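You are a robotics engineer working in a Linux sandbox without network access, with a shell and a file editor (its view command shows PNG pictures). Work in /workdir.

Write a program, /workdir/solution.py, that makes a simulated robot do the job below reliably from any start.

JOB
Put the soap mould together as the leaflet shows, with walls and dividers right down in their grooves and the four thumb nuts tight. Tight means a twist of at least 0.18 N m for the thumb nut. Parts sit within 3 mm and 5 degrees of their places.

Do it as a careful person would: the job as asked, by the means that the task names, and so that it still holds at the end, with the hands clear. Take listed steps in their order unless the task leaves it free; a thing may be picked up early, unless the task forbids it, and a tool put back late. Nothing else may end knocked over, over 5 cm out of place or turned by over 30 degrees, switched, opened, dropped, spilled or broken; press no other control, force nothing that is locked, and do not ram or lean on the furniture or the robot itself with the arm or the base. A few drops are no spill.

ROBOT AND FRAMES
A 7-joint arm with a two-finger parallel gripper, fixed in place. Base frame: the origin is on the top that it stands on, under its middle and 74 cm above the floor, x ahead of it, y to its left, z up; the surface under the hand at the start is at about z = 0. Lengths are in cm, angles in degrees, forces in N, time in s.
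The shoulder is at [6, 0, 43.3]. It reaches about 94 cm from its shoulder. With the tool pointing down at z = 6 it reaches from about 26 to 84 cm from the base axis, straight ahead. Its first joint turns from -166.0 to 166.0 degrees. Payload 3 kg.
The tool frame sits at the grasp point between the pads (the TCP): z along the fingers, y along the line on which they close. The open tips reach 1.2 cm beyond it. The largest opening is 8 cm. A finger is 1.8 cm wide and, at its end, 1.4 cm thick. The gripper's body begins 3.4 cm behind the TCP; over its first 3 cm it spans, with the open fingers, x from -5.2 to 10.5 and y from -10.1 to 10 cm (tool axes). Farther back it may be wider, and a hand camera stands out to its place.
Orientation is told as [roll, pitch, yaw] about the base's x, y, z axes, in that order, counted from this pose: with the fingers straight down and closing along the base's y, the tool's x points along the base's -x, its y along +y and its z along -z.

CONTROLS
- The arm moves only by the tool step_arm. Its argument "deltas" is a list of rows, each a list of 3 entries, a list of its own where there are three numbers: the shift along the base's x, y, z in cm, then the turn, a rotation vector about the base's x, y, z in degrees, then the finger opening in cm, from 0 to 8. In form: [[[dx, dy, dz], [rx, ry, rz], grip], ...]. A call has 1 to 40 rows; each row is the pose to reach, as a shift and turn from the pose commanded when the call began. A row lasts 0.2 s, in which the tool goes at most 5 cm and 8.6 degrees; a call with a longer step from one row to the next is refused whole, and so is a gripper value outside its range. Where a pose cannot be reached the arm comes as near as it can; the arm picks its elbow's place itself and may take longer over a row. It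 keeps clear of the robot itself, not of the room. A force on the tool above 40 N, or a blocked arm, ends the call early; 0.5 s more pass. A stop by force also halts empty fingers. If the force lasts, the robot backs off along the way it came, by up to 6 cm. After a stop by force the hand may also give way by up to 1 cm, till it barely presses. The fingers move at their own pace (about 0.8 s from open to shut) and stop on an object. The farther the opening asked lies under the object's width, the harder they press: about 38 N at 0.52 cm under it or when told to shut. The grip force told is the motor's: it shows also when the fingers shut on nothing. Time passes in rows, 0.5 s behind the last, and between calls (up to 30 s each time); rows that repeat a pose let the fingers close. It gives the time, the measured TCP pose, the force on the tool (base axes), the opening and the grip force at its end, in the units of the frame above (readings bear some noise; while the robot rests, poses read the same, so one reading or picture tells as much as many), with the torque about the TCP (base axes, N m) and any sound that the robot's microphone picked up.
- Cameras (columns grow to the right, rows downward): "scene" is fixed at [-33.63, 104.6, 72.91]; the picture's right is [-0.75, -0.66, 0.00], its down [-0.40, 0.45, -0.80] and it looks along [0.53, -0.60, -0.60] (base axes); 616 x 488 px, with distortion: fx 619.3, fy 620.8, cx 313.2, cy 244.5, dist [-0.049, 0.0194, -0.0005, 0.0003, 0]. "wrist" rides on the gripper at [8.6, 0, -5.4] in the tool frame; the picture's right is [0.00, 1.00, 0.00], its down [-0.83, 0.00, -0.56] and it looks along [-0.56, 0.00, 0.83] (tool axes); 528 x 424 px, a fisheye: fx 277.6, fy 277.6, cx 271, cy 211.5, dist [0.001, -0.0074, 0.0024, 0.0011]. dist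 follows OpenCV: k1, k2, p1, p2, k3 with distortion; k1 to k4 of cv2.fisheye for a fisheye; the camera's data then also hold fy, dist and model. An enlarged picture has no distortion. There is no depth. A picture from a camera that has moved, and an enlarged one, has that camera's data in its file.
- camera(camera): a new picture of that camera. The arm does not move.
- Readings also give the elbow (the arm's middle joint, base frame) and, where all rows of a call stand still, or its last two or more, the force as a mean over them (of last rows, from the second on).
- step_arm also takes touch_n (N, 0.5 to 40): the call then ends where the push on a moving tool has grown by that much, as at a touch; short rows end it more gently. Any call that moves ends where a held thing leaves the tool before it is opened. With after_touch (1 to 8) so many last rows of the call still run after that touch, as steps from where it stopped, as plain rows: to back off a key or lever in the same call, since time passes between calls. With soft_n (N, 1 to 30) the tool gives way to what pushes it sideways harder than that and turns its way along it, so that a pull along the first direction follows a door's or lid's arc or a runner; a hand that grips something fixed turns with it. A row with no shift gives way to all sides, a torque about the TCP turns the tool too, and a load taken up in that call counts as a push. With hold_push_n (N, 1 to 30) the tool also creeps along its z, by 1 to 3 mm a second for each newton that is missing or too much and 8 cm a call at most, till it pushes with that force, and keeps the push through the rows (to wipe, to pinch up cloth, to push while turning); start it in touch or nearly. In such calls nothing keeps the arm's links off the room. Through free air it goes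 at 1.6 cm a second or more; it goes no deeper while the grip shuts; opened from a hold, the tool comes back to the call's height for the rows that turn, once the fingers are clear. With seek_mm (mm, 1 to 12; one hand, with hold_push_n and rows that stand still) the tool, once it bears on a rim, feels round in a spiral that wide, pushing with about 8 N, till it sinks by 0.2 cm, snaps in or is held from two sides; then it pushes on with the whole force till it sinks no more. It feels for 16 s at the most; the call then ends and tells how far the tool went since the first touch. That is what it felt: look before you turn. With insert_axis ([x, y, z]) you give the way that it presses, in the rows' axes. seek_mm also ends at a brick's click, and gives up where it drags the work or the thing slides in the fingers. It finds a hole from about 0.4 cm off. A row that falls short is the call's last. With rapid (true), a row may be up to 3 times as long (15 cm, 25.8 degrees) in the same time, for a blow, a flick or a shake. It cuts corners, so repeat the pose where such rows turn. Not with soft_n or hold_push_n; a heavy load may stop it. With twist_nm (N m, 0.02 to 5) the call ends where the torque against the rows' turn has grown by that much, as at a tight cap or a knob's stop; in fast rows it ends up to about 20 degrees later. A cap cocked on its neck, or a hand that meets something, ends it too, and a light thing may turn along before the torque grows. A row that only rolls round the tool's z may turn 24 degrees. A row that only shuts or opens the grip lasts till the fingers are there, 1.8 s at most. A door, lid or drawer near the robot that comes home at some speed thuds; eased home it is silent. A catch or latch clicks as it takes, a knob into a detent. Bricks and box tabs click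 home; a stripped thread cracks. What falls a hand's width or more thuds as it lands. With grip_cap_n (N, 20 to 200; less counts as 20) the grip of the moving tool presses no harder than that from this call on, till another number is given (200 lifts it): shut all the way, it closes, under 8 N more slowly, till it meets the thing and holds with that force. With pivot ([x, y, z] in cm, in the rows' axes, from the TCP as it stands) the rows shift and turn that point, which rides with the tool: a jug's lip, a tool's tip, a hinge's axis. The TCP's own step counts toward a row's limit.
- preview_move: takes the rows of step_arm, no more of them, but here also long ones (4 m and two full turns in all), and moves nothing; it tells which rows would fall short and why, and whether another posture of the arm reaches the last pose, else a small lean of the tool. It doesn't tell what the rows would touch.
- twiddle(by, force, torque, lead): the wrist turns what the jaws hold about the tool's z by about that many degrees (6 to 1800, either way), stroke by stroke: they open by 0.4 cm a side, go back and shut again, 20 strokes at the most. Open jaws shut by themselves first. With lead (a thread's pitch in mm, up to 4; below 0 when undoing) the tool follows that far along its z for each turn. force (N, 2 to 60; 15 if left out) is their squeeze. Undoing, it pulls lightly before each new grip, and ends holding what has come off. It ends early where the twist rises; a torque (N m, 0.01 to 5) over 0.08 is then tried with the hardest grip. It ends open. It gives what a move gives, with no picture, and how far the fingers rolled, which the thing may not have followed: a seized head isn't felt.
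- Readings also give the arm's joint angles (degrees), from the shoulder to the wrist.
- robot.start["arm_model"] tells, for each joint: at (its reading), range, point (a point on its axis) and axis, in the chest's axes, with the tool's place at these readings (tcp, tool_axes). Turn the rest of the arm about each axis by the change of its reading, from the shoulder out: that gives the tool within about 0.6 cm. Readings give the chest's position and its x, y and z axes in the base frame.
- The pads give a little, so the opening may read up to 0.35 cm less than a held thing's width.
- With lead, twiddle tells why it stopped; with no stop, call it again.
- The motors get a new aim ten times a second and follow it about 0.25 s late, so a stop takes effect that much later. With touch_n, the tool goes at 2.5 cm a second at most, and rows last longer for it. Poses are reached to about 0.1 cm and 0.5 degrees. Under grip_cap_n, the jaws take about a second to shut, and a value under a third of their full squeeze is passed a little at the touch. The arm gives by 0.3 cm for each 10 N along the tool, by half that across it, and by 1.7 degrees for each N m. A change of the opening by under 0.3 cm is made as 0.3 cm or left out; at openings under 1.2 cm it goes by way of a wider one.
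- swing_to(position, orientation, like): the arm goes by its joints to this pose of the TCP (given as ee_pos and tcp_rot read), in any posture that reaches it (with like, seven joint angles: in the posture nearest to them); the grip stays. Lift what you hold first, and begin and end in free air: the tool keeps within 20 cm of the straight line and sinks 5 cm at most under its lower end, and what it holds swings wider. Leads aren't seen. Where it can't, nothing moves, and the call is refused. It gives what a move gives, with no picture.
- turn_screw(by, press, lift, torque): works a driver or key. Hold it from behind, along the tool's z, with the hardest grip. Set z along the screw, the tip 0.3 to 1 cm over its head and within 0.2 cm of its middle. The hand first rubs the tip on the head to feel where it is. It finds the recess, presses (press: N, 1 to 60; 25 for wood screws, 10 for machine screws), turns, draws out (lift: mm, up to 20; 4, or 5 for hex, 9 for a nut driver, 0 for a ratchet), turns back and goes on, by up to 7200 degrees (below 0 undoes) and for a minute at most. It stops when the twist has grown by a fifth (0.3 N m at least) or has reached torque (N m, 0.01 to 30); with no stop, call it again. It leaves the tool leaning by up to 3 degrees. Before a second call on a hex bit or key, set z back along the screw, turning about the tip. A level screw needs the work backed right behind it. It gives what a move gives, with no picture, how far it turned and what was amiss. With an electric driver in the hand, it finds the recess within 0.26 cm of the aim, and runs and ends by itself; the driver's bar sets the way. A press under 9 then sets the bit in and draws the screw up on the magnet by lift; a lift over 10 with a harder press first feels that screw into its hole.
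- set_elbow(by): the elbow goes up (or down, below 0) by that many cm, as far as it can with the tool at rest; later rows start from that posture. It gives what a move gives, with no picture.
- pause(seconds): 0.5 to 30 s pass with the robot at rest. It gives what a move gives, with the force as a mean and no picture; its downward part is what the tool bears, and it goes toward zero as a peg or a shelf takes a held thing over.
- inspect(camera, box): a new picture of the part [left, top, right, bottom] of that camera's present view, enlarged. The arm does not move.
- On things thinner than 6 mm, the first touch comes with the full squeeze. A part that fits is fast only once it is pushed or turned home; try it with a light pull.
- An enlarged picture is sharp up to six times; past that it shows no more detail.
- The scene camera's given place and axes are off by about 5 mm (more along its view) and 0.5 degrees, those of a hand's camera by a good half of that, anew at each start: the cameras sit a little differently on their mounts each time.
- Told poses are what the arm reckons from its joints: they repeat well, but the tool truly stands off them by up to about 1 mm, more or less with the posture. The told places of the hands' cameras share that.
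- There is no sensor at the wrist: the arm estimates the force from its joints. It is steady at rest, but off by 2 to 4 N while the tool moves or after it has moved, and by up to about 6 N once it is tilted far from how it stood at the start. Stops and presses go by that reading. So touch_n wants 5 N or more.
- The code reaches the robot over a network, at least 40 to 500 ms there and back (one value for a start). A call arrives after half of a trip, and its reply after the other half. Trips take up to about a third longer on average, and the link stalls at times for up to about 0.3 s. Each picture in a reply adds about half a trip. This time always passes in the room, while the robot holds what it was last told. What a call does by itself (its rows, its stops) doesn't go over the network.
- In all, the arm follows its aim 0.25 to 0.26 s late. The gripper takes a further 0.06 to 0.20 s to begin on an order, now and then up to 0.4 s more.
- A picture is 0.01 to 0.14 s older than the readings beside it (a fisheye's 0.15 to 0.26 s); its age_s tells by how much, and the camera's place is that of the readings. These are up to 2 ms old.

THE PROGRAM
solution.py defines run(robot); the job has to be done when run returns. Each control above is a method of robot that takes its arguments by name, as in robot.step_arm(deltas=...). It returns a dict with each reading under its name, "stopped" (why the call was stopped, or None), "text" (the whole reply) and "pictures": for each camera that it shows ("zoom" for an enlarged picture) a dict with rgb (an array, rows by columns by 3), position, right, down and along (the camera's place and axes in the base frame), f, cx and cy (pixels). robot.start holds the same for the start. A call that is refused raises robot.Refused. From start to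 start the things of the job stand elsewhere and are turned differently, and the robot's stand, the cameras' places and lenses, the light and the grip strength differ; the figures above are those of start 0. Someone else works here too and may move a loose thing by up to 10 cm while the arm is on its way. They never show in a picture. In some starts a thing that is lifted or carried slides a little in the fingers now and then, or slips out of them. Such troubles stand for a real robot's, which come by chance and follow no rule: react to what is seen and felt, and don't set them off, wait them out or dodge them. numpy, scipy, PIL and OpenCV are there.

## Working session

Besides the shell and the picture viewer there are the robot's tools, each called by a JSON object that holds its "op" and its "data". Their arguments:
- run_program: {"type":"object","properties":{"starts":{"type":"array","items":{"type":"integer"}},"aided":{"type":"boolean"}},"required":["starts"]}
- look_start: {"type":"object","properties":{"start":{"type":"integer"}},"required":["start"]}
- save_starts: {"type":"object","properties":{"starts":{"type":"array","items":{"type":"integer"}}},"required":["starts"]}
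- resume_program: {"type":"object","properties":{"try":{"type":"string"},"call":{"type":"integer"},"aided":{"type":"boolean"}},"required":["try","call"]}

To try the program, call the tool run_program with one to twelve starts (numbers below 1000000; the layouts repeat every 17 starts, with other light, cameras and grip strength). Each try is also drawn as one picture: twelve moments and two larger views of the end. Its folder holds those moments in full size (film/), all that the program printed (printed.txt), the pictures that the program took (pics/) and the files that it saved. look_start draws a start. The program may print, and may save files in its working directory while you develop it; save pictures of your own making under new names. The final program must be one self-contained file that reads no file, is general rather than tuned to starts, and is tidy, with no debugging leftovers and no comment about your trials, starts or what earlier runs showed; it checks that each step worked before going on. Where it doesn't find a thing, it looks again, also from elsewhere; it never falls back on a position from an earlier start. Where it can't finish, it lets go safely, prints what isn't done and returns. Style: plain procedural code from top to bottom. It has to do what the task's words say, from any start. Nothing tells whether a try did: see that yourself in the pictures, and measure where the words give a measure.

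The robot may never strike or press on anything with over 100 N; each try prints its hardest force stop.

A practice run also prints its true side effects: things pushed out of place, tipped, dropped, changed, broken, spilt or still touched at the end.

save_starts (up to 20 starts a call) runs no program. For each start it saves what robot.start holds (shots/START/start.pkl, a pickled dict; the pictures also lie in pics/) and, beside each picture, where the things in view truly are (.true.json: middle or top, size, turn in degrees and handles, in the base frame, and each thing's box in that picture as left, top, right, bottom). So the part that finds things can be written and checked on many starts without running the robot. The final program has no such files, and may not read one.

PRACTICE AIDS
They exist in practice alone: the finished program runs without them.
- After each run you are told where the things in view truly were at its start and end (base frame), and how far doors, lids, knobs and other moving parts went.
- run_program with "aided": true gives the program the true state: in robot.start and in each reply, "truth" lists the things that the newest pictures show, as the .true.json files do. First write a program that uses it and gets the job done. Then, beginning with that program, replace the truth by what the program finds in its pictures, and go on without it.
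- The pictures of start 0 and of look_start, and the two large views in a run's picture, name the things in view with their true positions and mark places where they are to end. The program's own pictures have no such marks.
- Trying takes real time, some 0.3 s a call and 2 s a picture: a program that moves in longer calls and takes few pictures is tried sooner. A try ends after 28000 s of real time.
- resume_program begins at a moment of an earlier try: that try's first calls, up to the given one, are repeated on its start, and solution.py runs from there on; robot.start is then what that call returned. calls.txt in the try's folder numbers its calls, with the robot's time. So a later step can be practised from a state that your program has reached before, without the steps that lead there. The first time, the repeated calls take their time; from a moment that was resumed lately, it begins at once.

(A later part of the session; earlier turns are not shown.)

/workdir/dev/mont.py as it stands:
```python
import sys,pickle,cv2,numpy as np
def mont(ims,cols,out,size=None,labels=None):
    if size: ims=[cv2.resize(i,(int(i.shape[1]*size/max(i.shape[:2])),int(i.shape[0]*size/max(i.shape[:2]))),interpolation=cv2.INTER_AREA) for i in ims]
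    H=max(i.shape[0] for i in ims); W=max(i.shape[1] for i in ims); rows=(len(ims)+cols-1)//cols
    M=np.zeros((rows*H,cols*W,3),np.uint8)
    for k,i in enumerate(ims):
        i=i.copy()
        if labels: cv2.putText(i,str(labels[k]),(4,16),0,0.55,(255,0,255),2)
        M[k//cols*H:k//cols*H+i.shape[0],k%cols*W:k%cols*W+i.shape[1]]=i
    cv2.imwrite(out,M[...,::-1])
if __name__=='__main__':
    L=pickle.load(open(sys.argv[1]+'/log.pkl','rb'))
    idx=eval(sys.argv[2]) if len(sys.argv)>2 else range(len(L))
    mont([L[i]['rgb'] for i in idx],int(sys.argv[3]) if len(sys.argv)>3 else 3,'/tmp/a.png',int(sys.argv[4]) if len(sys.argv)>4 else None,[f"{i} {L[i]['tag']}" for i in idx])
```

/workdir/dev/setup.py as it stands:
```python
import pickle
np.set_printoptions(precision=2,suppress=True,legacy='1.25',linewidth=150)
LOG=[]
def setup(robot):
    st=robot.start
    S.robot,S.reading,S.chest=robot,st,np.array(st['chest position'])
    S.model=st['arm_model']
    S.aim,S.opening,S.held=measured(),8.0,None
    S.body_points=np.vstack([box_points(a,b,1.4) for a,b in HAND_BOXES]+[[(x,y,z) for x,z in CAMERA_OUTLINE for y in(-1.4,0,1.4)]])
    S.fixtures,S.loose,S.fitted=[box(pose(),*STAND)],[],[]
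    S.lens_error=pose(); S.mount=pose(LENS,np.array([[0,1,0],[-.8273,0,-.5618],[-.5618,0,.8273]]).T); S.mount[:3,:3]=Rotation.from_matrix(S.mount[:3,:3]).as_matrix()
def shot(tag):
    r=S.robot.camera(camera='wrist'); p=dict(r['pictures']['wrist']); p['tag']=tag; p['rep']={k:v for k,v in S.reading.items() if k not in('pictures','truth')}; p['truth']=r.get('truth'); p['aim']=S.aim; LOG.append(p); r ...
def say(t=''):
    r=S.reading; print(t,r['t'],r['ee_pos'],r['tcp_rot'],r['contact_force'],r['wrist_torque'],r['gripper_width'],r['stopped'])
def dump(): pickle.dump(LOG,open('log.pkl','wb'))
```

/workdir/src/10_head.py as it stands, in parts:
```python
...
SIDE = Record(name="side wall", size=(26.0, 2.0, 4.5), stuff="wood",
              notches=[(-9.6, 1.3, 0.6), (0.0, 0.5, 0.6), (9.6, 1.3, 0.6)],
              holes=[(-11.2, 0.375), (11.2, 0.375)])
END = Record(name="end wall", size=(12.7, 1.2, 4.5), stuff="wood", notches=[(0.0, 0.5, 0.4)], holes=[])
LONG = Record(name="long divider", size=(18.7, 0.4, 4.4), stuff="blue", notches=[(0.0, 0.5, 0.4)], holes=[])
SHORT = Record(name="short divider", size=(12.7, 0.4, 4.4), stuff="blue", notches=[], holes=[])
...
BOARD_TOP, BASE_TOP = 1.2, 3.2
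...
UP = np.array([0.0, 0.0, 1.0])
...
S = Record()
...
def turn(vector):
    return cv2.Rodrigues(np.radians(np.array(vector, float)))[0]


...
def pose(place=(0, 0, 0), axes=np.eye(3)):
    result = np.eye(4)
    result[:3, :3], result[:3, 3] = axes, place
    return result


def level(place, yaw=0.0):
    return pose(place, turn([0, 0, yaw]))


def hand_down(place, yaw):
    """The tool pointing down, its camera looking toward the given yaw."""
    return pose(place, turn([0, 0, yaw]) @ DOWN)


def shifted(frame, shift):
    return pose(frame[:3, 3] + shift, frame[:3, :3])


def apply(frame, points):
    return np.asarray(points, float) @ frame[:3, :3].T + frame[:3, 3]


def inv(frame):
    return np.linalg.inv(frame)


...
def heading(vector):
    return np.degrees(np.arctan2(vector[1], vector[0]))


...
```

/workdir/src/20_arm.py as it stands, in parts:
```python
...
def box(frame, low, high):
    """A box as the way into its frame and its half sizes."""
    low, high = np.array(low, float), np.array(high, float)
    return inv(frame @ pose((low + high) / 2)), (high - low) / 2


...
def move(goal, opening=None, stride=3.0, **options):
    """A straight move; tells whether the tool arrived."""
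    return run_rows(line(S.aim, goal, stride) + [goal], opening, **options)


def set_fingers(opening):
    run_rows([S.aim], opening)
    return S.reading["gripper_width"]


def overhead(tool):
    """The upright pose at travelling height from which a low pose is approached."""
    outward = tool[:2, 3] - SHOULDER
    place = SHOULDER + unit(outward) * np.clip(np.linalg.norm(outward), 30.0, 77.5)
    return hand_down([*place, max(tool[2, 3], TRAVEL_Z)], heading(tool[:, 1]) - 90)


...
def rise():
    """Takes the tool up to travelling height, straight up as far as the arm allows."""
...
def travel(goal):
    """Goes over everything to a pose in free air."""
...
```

{"op": "run_program", "data": {"starts": [1], "aided": true}}

```text
start 1: the program ran to its end; ended at 642 s after 227 calls; force stops 0; side effects: none; picture: runs/011_start1/film.png
truly, at the start (base frame, cm): side wall middle [33.5, 50.0, 3.5], turned 180.0 degrees; end wall middle [34.5, 56.0, 3.5], turned 180.0 degrees; clamp bar middle [37.1, 69.4, 1.8], turned 69.0 degrees; side wall middle [33.5, 12.0, 3.5], turned 0.0 degrees; end wall middle [34.5, 6.0, 3.5], turned 0.0 degrees; clamp bar middle [27.5, -8.2, 1.8], turned -46.0 degrees; long divider middle [34.5, 61.5, 3.4], turned 0.0 degrees; short divider middle [34.5, 0.5, 3.4], turned 0.0 degrees; thumb nut middle [13.7, 46.7, 1.2], turned -172.0 degrees; thumb nut middle [10.7, 33.6, 1.2], turned 2.0 degrees; thumb nut middle [14.0, 28.1, 1.2], turned -1.0 degrees; thumb nut middle [9.9, 22.3, 1.2], turned -178.0 degrees; mould base middle [34.5, 31.0, 5.4], turned -90.0 degrees; mould work board middle [31.5, 31.0, 1.2], turned -90.0 degrees; soap mould leaflet middle [58.5, 31.0, 13.3], turned -90.0 degrees
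truly, at the end (base frame, cm): side wall middle [41.4, 31.0, 5.4], turned 90.0 degrees; end wall middle [34.6, 40.5, 5.5], turned 180.0 degrees; clamp bar middle [34.6, 42.2, 8.3], turned 90.0 degrees; side wall middle [27.8, 31.0, 5.4], turned -90.0 degrees; end wall middle [34.6, 21.4, 5.5], turned 0.0 degrees; clamp bar middle [34.6, 19.8, 8.3], turned -90.0 degrees; long divider middle [34.7, 31.0, 5.4], turned 90.0 degrees; short divider middle [34.7, 31.0, 5.4], turned 0.0 degrees; thumb nut middle [27.8, 42.2, 10.1], turned -164.0 degrees; thumb nut middle [14.0, 28.0, 1.2], turned -1.0 degrees; thumb nut middle [9.9, 22.3, 1.2], turned -178.0 degrees; mould base middle [34.6, 31.0, 5.4], turned -90.0 degrees; mould work board middle [31.5, 31.0, 1.2], turned -90.0 degrees; soap mould leaflet middle [58.5, 31.0, 13.3], turned -90.0 degrees
rce: [1.0, 1.0, -1.1]
mean force: [1.06, 1.22, -1.06]
wrist_torque: [-0.07, -0.06, -0.09]
gripper_width: 3.84
grip_force: 0.1
joint angles: [57.7, 25.1, -18.9, 148.5, 47.2, 11.1, 115.4]
elbow: [19.22, 15.91, 68.6]
chest position: [0.01, -0.0, 43.29]
chest axes: [[1.0, 0.0, 0.0], [0.0, 1.0, 0.0], [0.0, 0.0, 1.0]]
fingers rolled: 900.0
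strokes: 6
t: 448.8
ee_pos: [41.3, 19.74, 11.2]
tcp_rot: [0.4, -0.4, 34.0]
contact_force: [1.2, -0.7, -0.8]
mean force: [1.16, -0.52, -0.74]
wrist_torque: [0.01, 0.07, -0.06]
gripper_width: 3.84
grip_force: 0.0
joint angles: [24.6, 22.7, 2.8, 152.1, -7.3, 4.9, 0.4]
elbow: [23.8, 8.59, 69.3]
chest position: [0.01, -0.0, 43.29]
chest axes: [[1.0, 0.0, 0.0], [0.0, 1.0, 0.0], [0.0, 0.0, 1.0]]
fingers rolled: 184.0
strokes: 4
stopped: the twist at the wrist rose to the torque asked for
 grip 463.2 [10.73, 33.54, 2.29] [0.0, 0.1, -160.1] [0.0, 0.3, -0.7] [0.0, -0.01, -0.15] 2.43 None
 touch 473.3 [27.66, 42.16, 11.79] [0.1, -0.1, 60.2] [1.0, -2.2, 0.2] [0.25, -0.12, -0.01] 2.41 stopped in row 7: the force on the tool changed by as much as was asked; the commanded pose now lies on the row's line, as far along as the tool got
t: 537.9
ee_pos: [27.71, 42.25, 11.54]
tcp_rot: [0.0, -0.3, -80.8]
contact_force: [-0.4, -0.2, -0.7]
mean force: [-0.36, -0.3, -0.97]
wrist_torque: [0.05, -0.1, 0.03]
gripper_width: 3.84
grip_force: 0.0
joint angles: [87.5, 29.5, -19.2, 137.6, 32.7, 17.1, 119.8]
elbow: [9.69, 22.19, 67.0]
chest position: [0.01, -0.0, 43.29]
chest axes: [[1.0, 0.0, 0.0], [0.0, 1.0, 0.0], [0.0, 0.0, 1.0]]
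fingers rolled: 1040.0
strokes: 7
t: 601.4
ee_pos: [27.73, 42.15, 11.26]
tcp_rot: [-0.6, 0.1, -81.2]
contact_force: [1.0, 0.0, -0.2]
mean force: [1.05, 0.02, -0.24]
wrist_torque: [-0.04, -0.01, -0.06]
gripper_width: 3.84
grip_force: 0.1
joint angles: [85.1, 29.5, -17.2, 137.6, 32.6, 16.7, 119.8]
elbow: [10.31, 22.1, 66.92]
chest position: [0.01, -0.0, 43.29]
chest axes: [[1.0, 0.0, 0.0], [0.0, 1.0, 0.0], [0.0, 0.0, 1.0]]
fingers rolled: 900.0
strokes: 6
t: 638.0
ee_pos: [27.73, 42.24, 11.17]
tcp_rot: [0.3, -0.2, 88.7]
contact_force: [-0.6, -0.1, -1.1]
mean force: [-0.46, -0.33, -1.11]
wrist_torque: [0.15, -0.25, -0.02]
gripper_width: 3.86
grip_force: 0.1
joint angles: [46.8, 28.7, 11.9, 138.5, -22.1, 14.3, -9.9]
elbow: [20.01, 17.39, 67.1]
chest position: [0.01, -0.0, 43.29]
chest axes: [[1.0, 0.0, 0.0], [0.0, 1.0, 0.0], [0.0, 0.0, 1.0]]
fingers rolled: 234.0
strokes: 4
stopped: the twist at the wrist rose to the torque asked for
```

```bash
cd /workdir && cut -c1-150 runs/011_start1/printed.txt | grep -v -E '^(joint|elbow|chest|mean|contact|wrist|grip_|gripper_)' | head -90
```

```text
side wall
 grip 12.7 [36.46, 50.0, 5.41] [0.1, -0.2, 179.8] [0.3, 0.0, 0.1] [-0.07, -0.34, -0.01] 1.96 None
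  tap 0 25.7 [41.32, 28.0, 13.08] [0.0, 0.1, 90.2] [1.1, -0.5, -1.6] [-0.08, 0.06, 0.01] 1.96 None
  down 29.5 [41.28, 27.98, 7.65] [0.1, 0.1, 90.2] [0.2, -0.4, -2.7] [-0.04, -0.09, -0.07] 1.96 None
  seat 31.7 [41.29, 28.0, 7.42] [0.1, -0.1, 90.3] [-0.4, 1.8, 0.3] [-0.38, -0.13, -0.07] 1.96 stopped in row 7: the force on the tool changed by as mu
side wall
 grip 46.0 [36.49, 11.99, 5.42] [0.0, 0.0, 179.8] [-0.7, 0.0, 0.7] [-0.12, -0.08, 0.03] 1.96 None
  tap 0 60.5 [27.69, 28.0, 13.11] [-0.1, 0.1, 90.0] [0.2, -1.0, 0.9] [0.04, 0.04, 0.0] 0.0 None
  down 63.9 [27.72, 28.01, 8.91] [-0.1, 0.1, 90.0] [1.3, 0.4, -1.1] [0.02, 0.08, -0.06] 0.0 stopped in row 13: the force on the tool changed by as muc
  seat 65.4 [27.71, 28.01, 8.91] [-0.1, 0.1, 90.0] [0.7, 0.2, -0.8] [0.01, 0.02, -0.07] 0.0 stopped in row 4: the force on the tool changed by as much
end wall
 grip 79.9 [34.5, 56.04, 5.4] [-0.1, 0.1, -0.1] [0.7, -0.2, 0.9] [0.0, -0.02, -0.04] 1.16 None
  tap 0 92.5 [34.52, 40.6, 11.21] [-0.1, 0.1, -0.1] [0.8, -1.0, -1.1] [0.06, 0.02, -0.01] 1.16 None
  down 95.2 [34.52, 40.63, 7.69] [-0.1, 0.1, -0.1] [-0.1, -0.1, -0.2] [0.05, -0.05, 0.07] 1.16 None
  seat 97.7 [34.5, 40.61, 7.42] [-0.2, 0.1, -0.1] [0.0, -1.5, -0.5] [0.16, -0.06, 0.15] 1.16 stopped in row 8: the force on the tool changed by as muc
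end wall
 grip 110.6 [34.47, 6.03, 5.36] [-0.1, 0.1, -0.1] [1.1, -0.3, 0.1] [0.04, 0.03, 0.0] 1.16 None
  tap 0 123.0 [34.48, 21.39, 11.21] [0.0, -0.3, 0.2] [0.1, -1.0, 0.4] [-0.03, -0.01, -0.01] 1.12 None
  down 125.9 [34.54, 21.43, 7.93] [0.0, -0.3, 0.2] [-0.2, -0.1, 0.9] [-0.09, 0.01, -0.1] 1.12 stopped in row 10: the force on the tool changed by as m
  seat 127.5 [34.54, 21.43, 7.93] [0.0, -0.2, 0.2] [0.7, -0.2, 0.2] [-0.04, 0.06, -0.07] 1.12 stopped in row 4: the force on the tool changed by as mu
long divider
 grip 140.8 [33.17, 61.48, 5.28] [-0.1, 0.1, 0.0] [1.0, 0.1, 0.3] [-0.05, -0.02, -0.13] 0.32 None
  tap 0 154.6 [34.48, 29.69, 11.1] [0.0, 0.1, 89.8] [1.3, -1.0, -0.4] [0.01, 0.24, 0.03] 0.32 None
  down 157.4 [34.48, 29.74, 7.62] [0.0, 0.1, 89.8] [-0.2, -0.7, -1.0] [0.09, 0.02, -0.02] 0.32 None
  seat 159.7 [34.56, 29.76, 7.29] [0.0, 0.1, 89.9] [1.1, -0.2, -0.5] [0.07, 0.0, -0.07] 0.32 stopped in row 8: the force on the tool changed by as muc
short divider
 grip 172.6 [36.31, 0.51, 5.28] [0.1, 0.0, 0.0] [0.5, -0.3, -1.5] [0.04, 0.09, -0.07] 0.32 None
  tap 0 185.2 [36.35, 30.99, 11.12] [0.1, 0.0, 0.0] [0.2, -1.3, -0.3] [0.08, -0.04, 0.11] 0.32 None
  down 188.1 [36.36, 31.0, 7.62] [0.1, 0.0, 0.0] [-0.4, -0.8, -0.9] [0.13, 0.04, -0.06] 0.32 None
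  seat 190.0 [36.41, 30.98, 7.26] [0.1, 0.0, 0.0] [0.9, 0.2, -0.5] [0.04, 0.15, 0.02] 0.32 stopped in row 6: the force on the tool changed by as much 
clamp bar
 grip 204.9 [37.12, 69.36, 2.48] [-0.1, -0.1, -21.0] [0.5, -0.4, -0.1] [0.02, 0.08, -0.01] 3.32 None
  tap 0 220.5 [34.53, 42.17, 9.02] [0.0, 0.1, -0.2] [0.3, 0.2, 0.3] [-0.04, -0.04, -0.03] 3.32 None
  down 221.7 [34.52, 42.17, 9.31] [0.0, 0.2, -0.2] [1.0, -0.2, -2.6] [-0.01, 0.07, 0.03] 3.32 None
  seat 223.9 [34.54, 42.21, 9.01] [0.0, 0.1, -0.2] [1.1, -1.4, -0.1] [0.13, -0.04, 0.05] 3.32 stopped in row 7: the force on the tool changed by as mu
clamp bar
 grip 238.7 [27.5, -8.22, 2.47] [0.0, -0.2, 44.2] [-0.5, 0.5, 1.7] [-0.07, -0.06, 0.05] 3.32 None
  tap 0 255.5 [34.49, 19.8, 9.0] [-0.2, 0.0, 0.2] [1.0, 0.4, -0.3] [0.02, 0.12, -0.01] 3.32 None
  down 256.7 [34.51, 19.79, 9.27] [-0.1, 0.1, 0.2] [0.2, 0.3, -1.7] [-0.05, 0.07, -0.1] 3.32 None
  seat 258.8 [34.49, 19.8, 8.99] [-0.1, 0.0, 0.2] [-0.5, -1.6, 0.1] [0.06, -0.15, -0.04] 3.32 stopped in row 7: the force on the tool changed by as mu
 grip 274.7 [13.71, 46.73, 2.41] [0.1, 0.2, -159.9] [-0.4, -0.3, 0.2] [-0.09, 0.01, 0.01] 2.43 None
 touch 284.1 [41.24, 19.75, 11.9] [-0.2, 0.0, 60.3] [0.2, -1.0, 0.7] [0.09, -0.03, -0.05] 2.41 stopped in row 7: the force on the tool changed by as m
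t: 349.0
ee_pos: [41.3, 19.82, 11.59]
tcp_rot: [-0.4, -0.1, -120.6]
fingers rolled: 1080.0
strokes: 7
t: 412.5
ee_pos: [41.31, 19.74, 11.27]
tcp_rot: [-0.2, 0.1, -121.6]
fingers rolled: 900.0
strokes: 6
t: 448.8
ee_pos: [41.3, 19.74, 11.2]
tcp_rot: [0.4, -0.4, 34.0]
fingers rolled: 184.0
strokes: 4
stopped: the twist at the wrist rose to the torque asked for
 grip 463.2 [10.73, 33.54, 2.29] [0.0, 0.1, -160.1] [0.0, 0.3, -0.7] [0.0, -0.01, -0.15] 2.43 None
 touch 473.3 [27.66, 42.16, 11.79] [0.1, -0.1, 60.2] [1.0, -2.2, 0.2] [0.25, -0.12, -0.01] 2.41 stopped in row 7: the force on the tool changed by as 
t: 537.9
ee_pos: [27.71, 42.25, 11.54]
tcp_rot: [0.0, -0.3, -80.8]
fingers rolled: 1040.0
strokes: 7
t: 601.4
ee_pos: [27.73, 42.15, 11.26]
tcp_rot: [-0.6, 0.1, -81.2]
fingers rolled: 900.0
strokes: 6
t: 638.0
ee_pos: [27.73, 42.24, 11.17]
tcp_rot: [0.3, -0.2, 88.7]
fingers rolled: 234.0
strokes: 4
stopped: the twist at the wrist rose to the torque asked for
```

View /workdir/runs/011_start1/film.png

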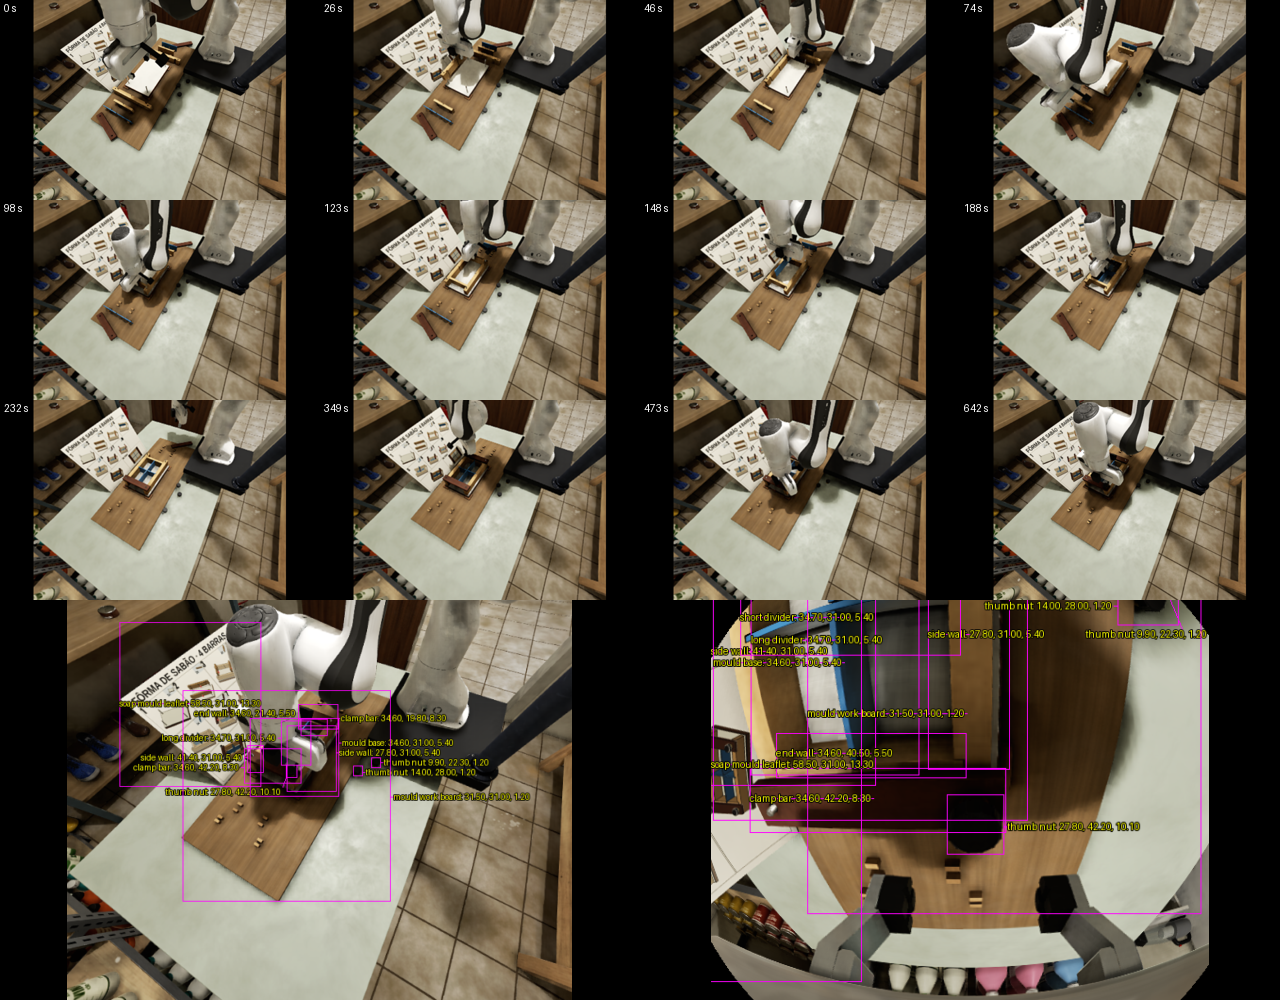

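```bash
cd /workdir && python3 dev/mont.py runs/011_start1 "[2,4,6,9,10,11,12,23,24,25,26,27]" 4 420; python3 - <<'E'
import pickle
L=pickle.load(open('/workdir/runs/011_start1/log.pkl','rb'))
for i,p in enumerate(L[:28]):
    print(i,p['tag'],p['rep']['t'],p['rep']['ee_pos'],p['rep']['gripper_width'],[(t['centre'],t['tilt']) for t in p['truth'] if t['name']==('side wall' if i<14 else 'end wall')])
E
sed -n 20,42p runs/011_start1/calls.txt | cut -c1-200
```

```text
0 over side wall 6.7 [36.5, 49.98, 15.52] 4.51 [([33.5, 50.0, 3.5], 0), ([33.5, 12.0, 3.5], 0)]
1 open 10.9 [36.45, 50.0, 5.4] 4.51 [([33.5, 50.0, 3.5], 0), ([33.5, 12.0, 3.5], 0)]
2 grip 12.7 [36.46, 50.0, 5.41] 1.96 [([33.5, 50.0, 3.5], 0), ([33.5, 12.0, 3.5], 0)]
3 lifted 16.5 [36.49, 50.01, 17.38] 1.96 [([33.5, 50.0, 15.4], 0), ([33.5, 12.0, 3.5], 0)]
4 hover 21.0 [41.27, 27.98, 14.27] 1.96 [([41.3, 31.0, 12.3], 0), ([33.5, 12.0, 3.5], 0)]
5 in 31.7 [41.29, 28.0, 7.42] 1.96 [([41.3, 31.0, 5.5], 0), ([33.5, 12.0, 3.5], 0)]
6 after 34.9 [41.28, 27.96, 15.49] 3.47 [([41.3, 31.0, 5.5], 0), ([33.5, 12.0, 3.5], 0)]
7 over side wall 40.0 [36.51, 12.01, 15.49] 4.45 [([41.3, 31.0, 5.5], 0), ([33.5, 12.0, 3.5], 0)]
8 open 44.1 [36.51, 11.99, 5.41] 4.45 [([41.3, 31.0, 5.5], 0), ([33.5, 12.0, 3.5], 0)]
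9 grip 46.0 [36.49, 11.99, 5.42] 1.96 [([41.3, 31.0, 5.5], 0), ([33.5, 12.0, 3.5], 0)]
10 lifted 49.7 [36.49, 12.0, 17.4] 1.96 [([41.3, 31.0, 5.5], 0), ([33.5, 12.0, 15.4], 0)]
11 hover 55.7 [27.68, 28.02, 14.28] 0.0 [([41.3, 31.0, 5.5], 0), ([27.7, 30.9, 5.5], 0)]
12 in 65.4 [27.71, 28.01, 8.91] 0.0 [([41.3, 31.0, 5.5], 0), ([27.7, 30.9, 5.5], 0)]
13 after 68.8 [27.65, 27.97, 15.5] 3.5 [([41.3, 31.0, 5.5], 0), ([27.7, 30.9, 5.5], 0)]
14 over end wall 74.0 [34.51, 56.02, 15.46] 3.81 [([34.5, 56.0, 3.5], 0), ([34.5, 6.0, 3.5], 0)]
15 open 78.1 [34.5, 56.03, 5.4] 3.81 [([34.5, 56.0, 3.5], 0), ([34.5, 6.0, 3.5], 0)]
16 grip 79.9 [34.5, 56.04, 5.4] 1.16 [([34.5, 56.0, 3.5], 1), ([34.5, 6.0, 3.5], 0)]
17 lifted 83.7 [34.48, 55.94, 17.43] 1.16 [([34.5, 55.9, 15.5], 1), ([34.5, 6.0, 3.5], 0)]
18 hover 87.2 [34.5, 40.58, 12.38] 1.16 [([34.5, 40.6, 10.4], 1), ([34.5, 6.0, 3.5], 0)]
19 in 97.7 [34.5, 40.61, 7.42] 1.16 [([34.5, 40.6, 5.5], 0), ([34.5, 6.0, 3.5], 0)]
20 after 100.8 [34.51, 40.59, 15.49] 2.75 [([34.5, 40.6, 5.5], 0), ([34.5, 6.0, 3.5], 0)]
21 over end wall 104.6 [35.34, 6.19, 15.46] 3.76 [([34.5, 40.6, 5.5], 0), ([34.5, 6.0, 3.5], 0)]
22 open 108.8 [34.48, 6.04, 5.35] 3.76 [([34.5, 40.6, 5.5], 0), ([34.5, 6.0, 3.5], 0)]
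23 grip 110.6 [34.47, 6.03, 5.36] 1.16 [([34.5, 40.6, 5.5], 0), ([34.5, 6.0, 3.5], 0)]
24 lifted 114.4 [34.49, 6.04, 16.33] 1.16 [([34.5, 40.6, 5.5], 0), ([34.5, 6.0, 14.4], 0)]
25 hover 118.0 [34.47, 21.39, 12.38] 1.12 [([34.5, 40.6, 5.5], 0), ([34.5, 21.4, 9.9], 0)]
26 in 127.5 [34.54, 21.43, 7.93] 1.12 [([34.5, 40.6, 5.5], 0), ([34.6, 21.4, 5.5], 0)]
27 after 130.7 [34.51, 21.41, 15.54] 2.74 [([34.5, 40.6, 5.5], 0), ([34.6, 21.4, 5.5], 0)]
20 33.3 s step_arm
21 34.9 s step_arm
22 35.1 s camera
23 36.5 s step_arm
24 40.0 s swing_to
25 40.2 s camera
26 42.0 s step_arm
27 44.1 s step_arm
28 44.4 s camera
29 46.0 s step_arm
30 46.2 s camera
31 48.2 s step_arm
32 49.7 s step_arm
33 50.0 s camera
34 54.0 s swing_to
35 55.7 s step_arm
36 56.0 s camera
37 57.3 s step_arm
38 60.5 s step_arm
39 63.9 s step_arm
40 65.4 s step_arm
41 65.8 s camera
42 67.2 s step_arm
```

View /tmp/a.png

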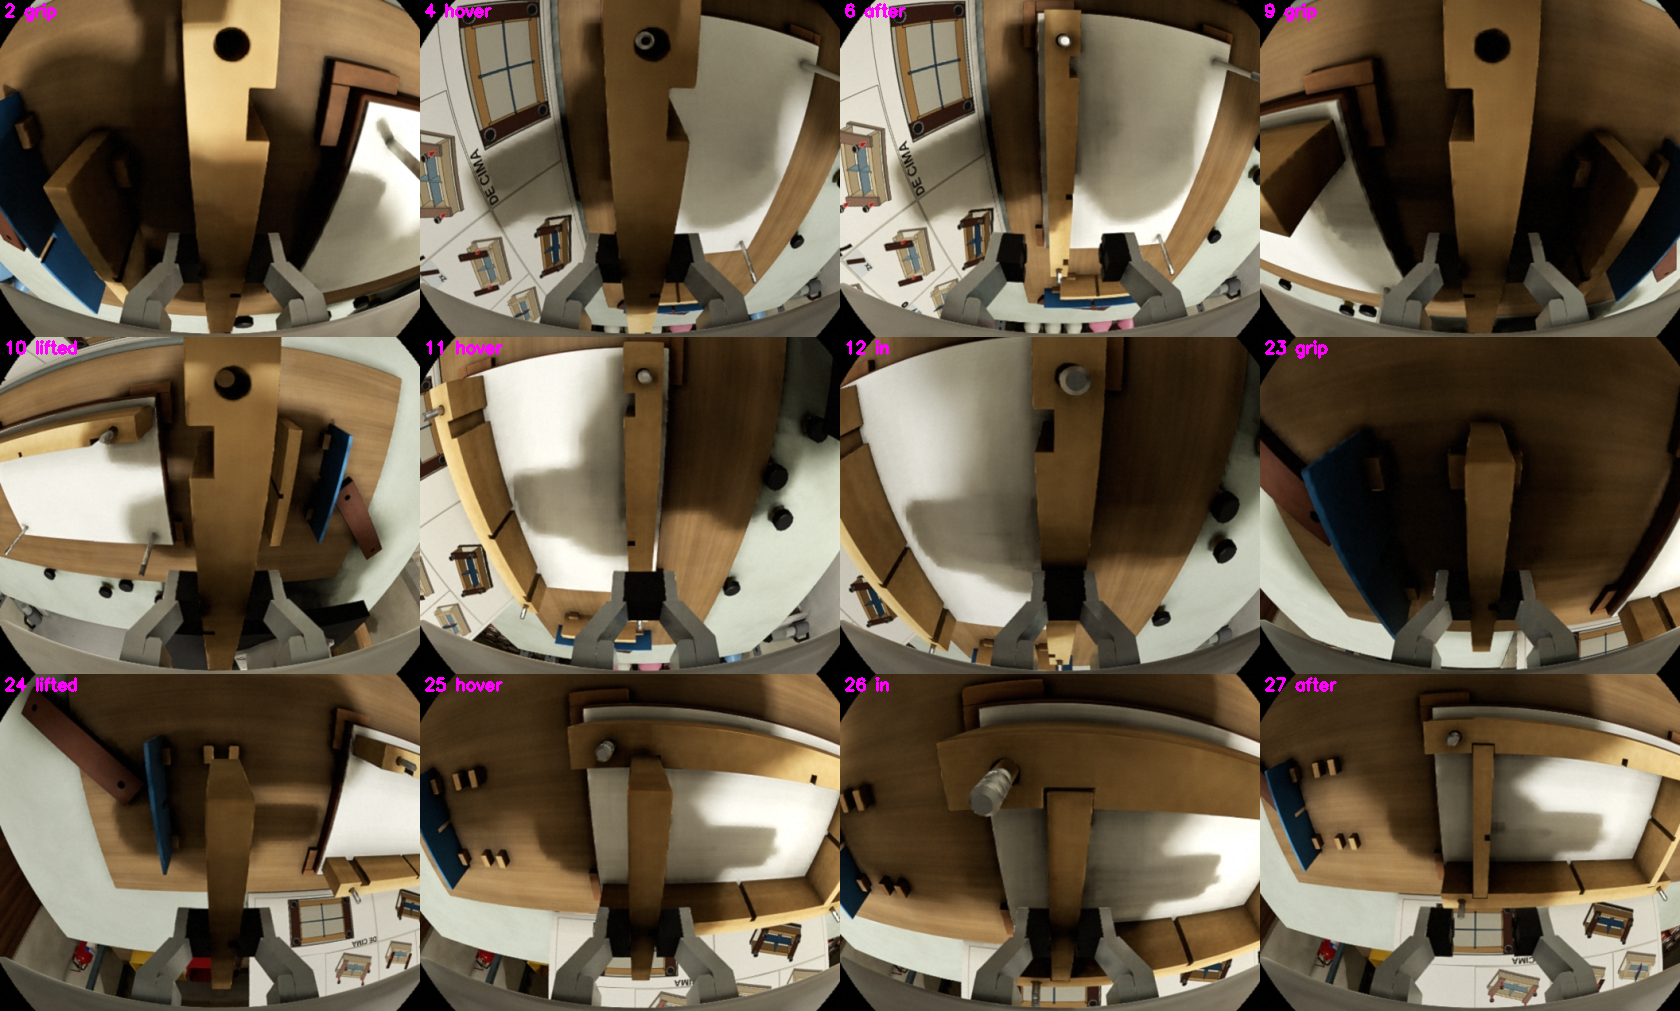

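```bash
cd /workdir && cat > dev/e8.py <<'E'
def run(robot):
    setup(robot)
    th=robot.start['truth']
    sw=[t for t in th if t['name']=='side wall']
    c=(np.array(sw[0]['centre'])+sw[1]['centre'])/2; c[:2]+=[1,0]; c[2]=BASE_TOP
    M=level(c,-90)
    S.fixtures.append(box(M@pose([0,14.5,-3.2],turn([-27,0,0])),(-24,0,0),(24,3,30)))
    def at(u,v,z,yaw): return M@level([u,v,z],yaw)
    def hold(off,sign,depth=1.6): return hand_down([sign*off,0,-depth],180 if sign>0 else 0)
    jobs=[(SIDE,at(-19,-1,2.5,-90),at(0,6.8,4.5,180),hold(3,-1),6.4),
          (SIDE,at(19,-1,2.5,90),at(0,-6.8,4.5,0),hold(3,1),6.4),
          (END,at(-25,0,2.5,-90),at(-9.6,0,4.5,-90),hold(0,1),4.5),
          (END,at(25,0,2.5,90),at(9.6,0,4.5,90),hold(0,-1),4.5),
          (LONG,at(-30.5,0,2.4,90),at(0,0,4.4,180),hold(1.3,-1),4.5),
          (SHORT,at(30.5,0,2.4,90),at(0,0,4.4,90),hold(-1.85,-1),4.5)]
    known={}
    for t in th: known.setdefault(t['name'],[]).append(np.array(t['centre']))
    def chk(tag,kind,h=None):
        p=shot(tag+' '+kind.name)
        for t in p['truth']:
            k=known.setdefault(t['name'],[])
            if h is not None and t['name']==kind.name: continue
            if not k or min(np.linalg.norm(q-t['centre']) for q in k)>.35:
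                print('  moved',tag,S.reading['t'],t['name'],t['centre'],t['yaw'],t['tilt']); k.append(np.array(t['centre']))
        if h is not None:
            want=apply(S.aim@inv(h),[0,0,-kind.size[2]/2])
            ts=[t for t in p['truth'] if t['name']==kind.name]
            if ts:
              t=min(ts,key=lambda t:np.linalg.norm(t['centre']-want))
              if np.linalg.norm(t['centre']-want)>.2 or t['tilt']>1: print('  inhand',tag,S.reading['t'],kind.name,t['centre']-want,t['tilt'],S.reading['gripper_width'])
    try:
      for kind,src,dst,h,depth in jobs:
        pick=src@h; put=dst@h
        set_fingers(min(8,kind.size[1]+2.5))
        travel(overhead(pick)); chk('over',kind)
        t=min([t for t in LOG[-1]['truth'] if t['name']==kind.name],key=lambda t:np.linalg.norm(t['centre']-src[:3,3]))
        if np.linalg.norm(t['centre'][:2]-src[:2,3])>.3:
            src=level([*t['centre'][:2],t['foot_top_z'][1]],t['yaw']+round((heading(src[:,0])-t['yaw'])/180)*180); pick=src@h; travel(overhead(pick))
        move(shifted(pick,UP*4)); chk('near',kind); move(pick,stride=1,touch_n=6); chk('open',kind); set_fingers(0); chk('grip',kind,h)
        move(shifted(pick,UP*3),stride=1.5); chk('l3',kind,h); move(shifted(pick,UP*12)); chk('lifted',kind,h)
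        if S.reading['gripper_width']<.1: continue
        travel(shifted(put,UP*(depth+4))); chk('swung',kind,h); move(shifted(put,UP*(depth+1.5))); chk('hover',kind,h)
        move(shifted(put,-UP*.4),stride=.25,touch_n=7); chk('in',kind,h)
        known[kind.name].append(apply(dst,[0,0,-2.25]))
        set_fingers(kind.size[1]+1.5); rise(); chk('after',kind)
    except Trouble as e: print(e)
    finally: dump()
E
cat src/10_head.py src/20_arm.py src/30_cam.py dev/setup.py dev/e8.py > solution.py
```

```text
(no output)
```

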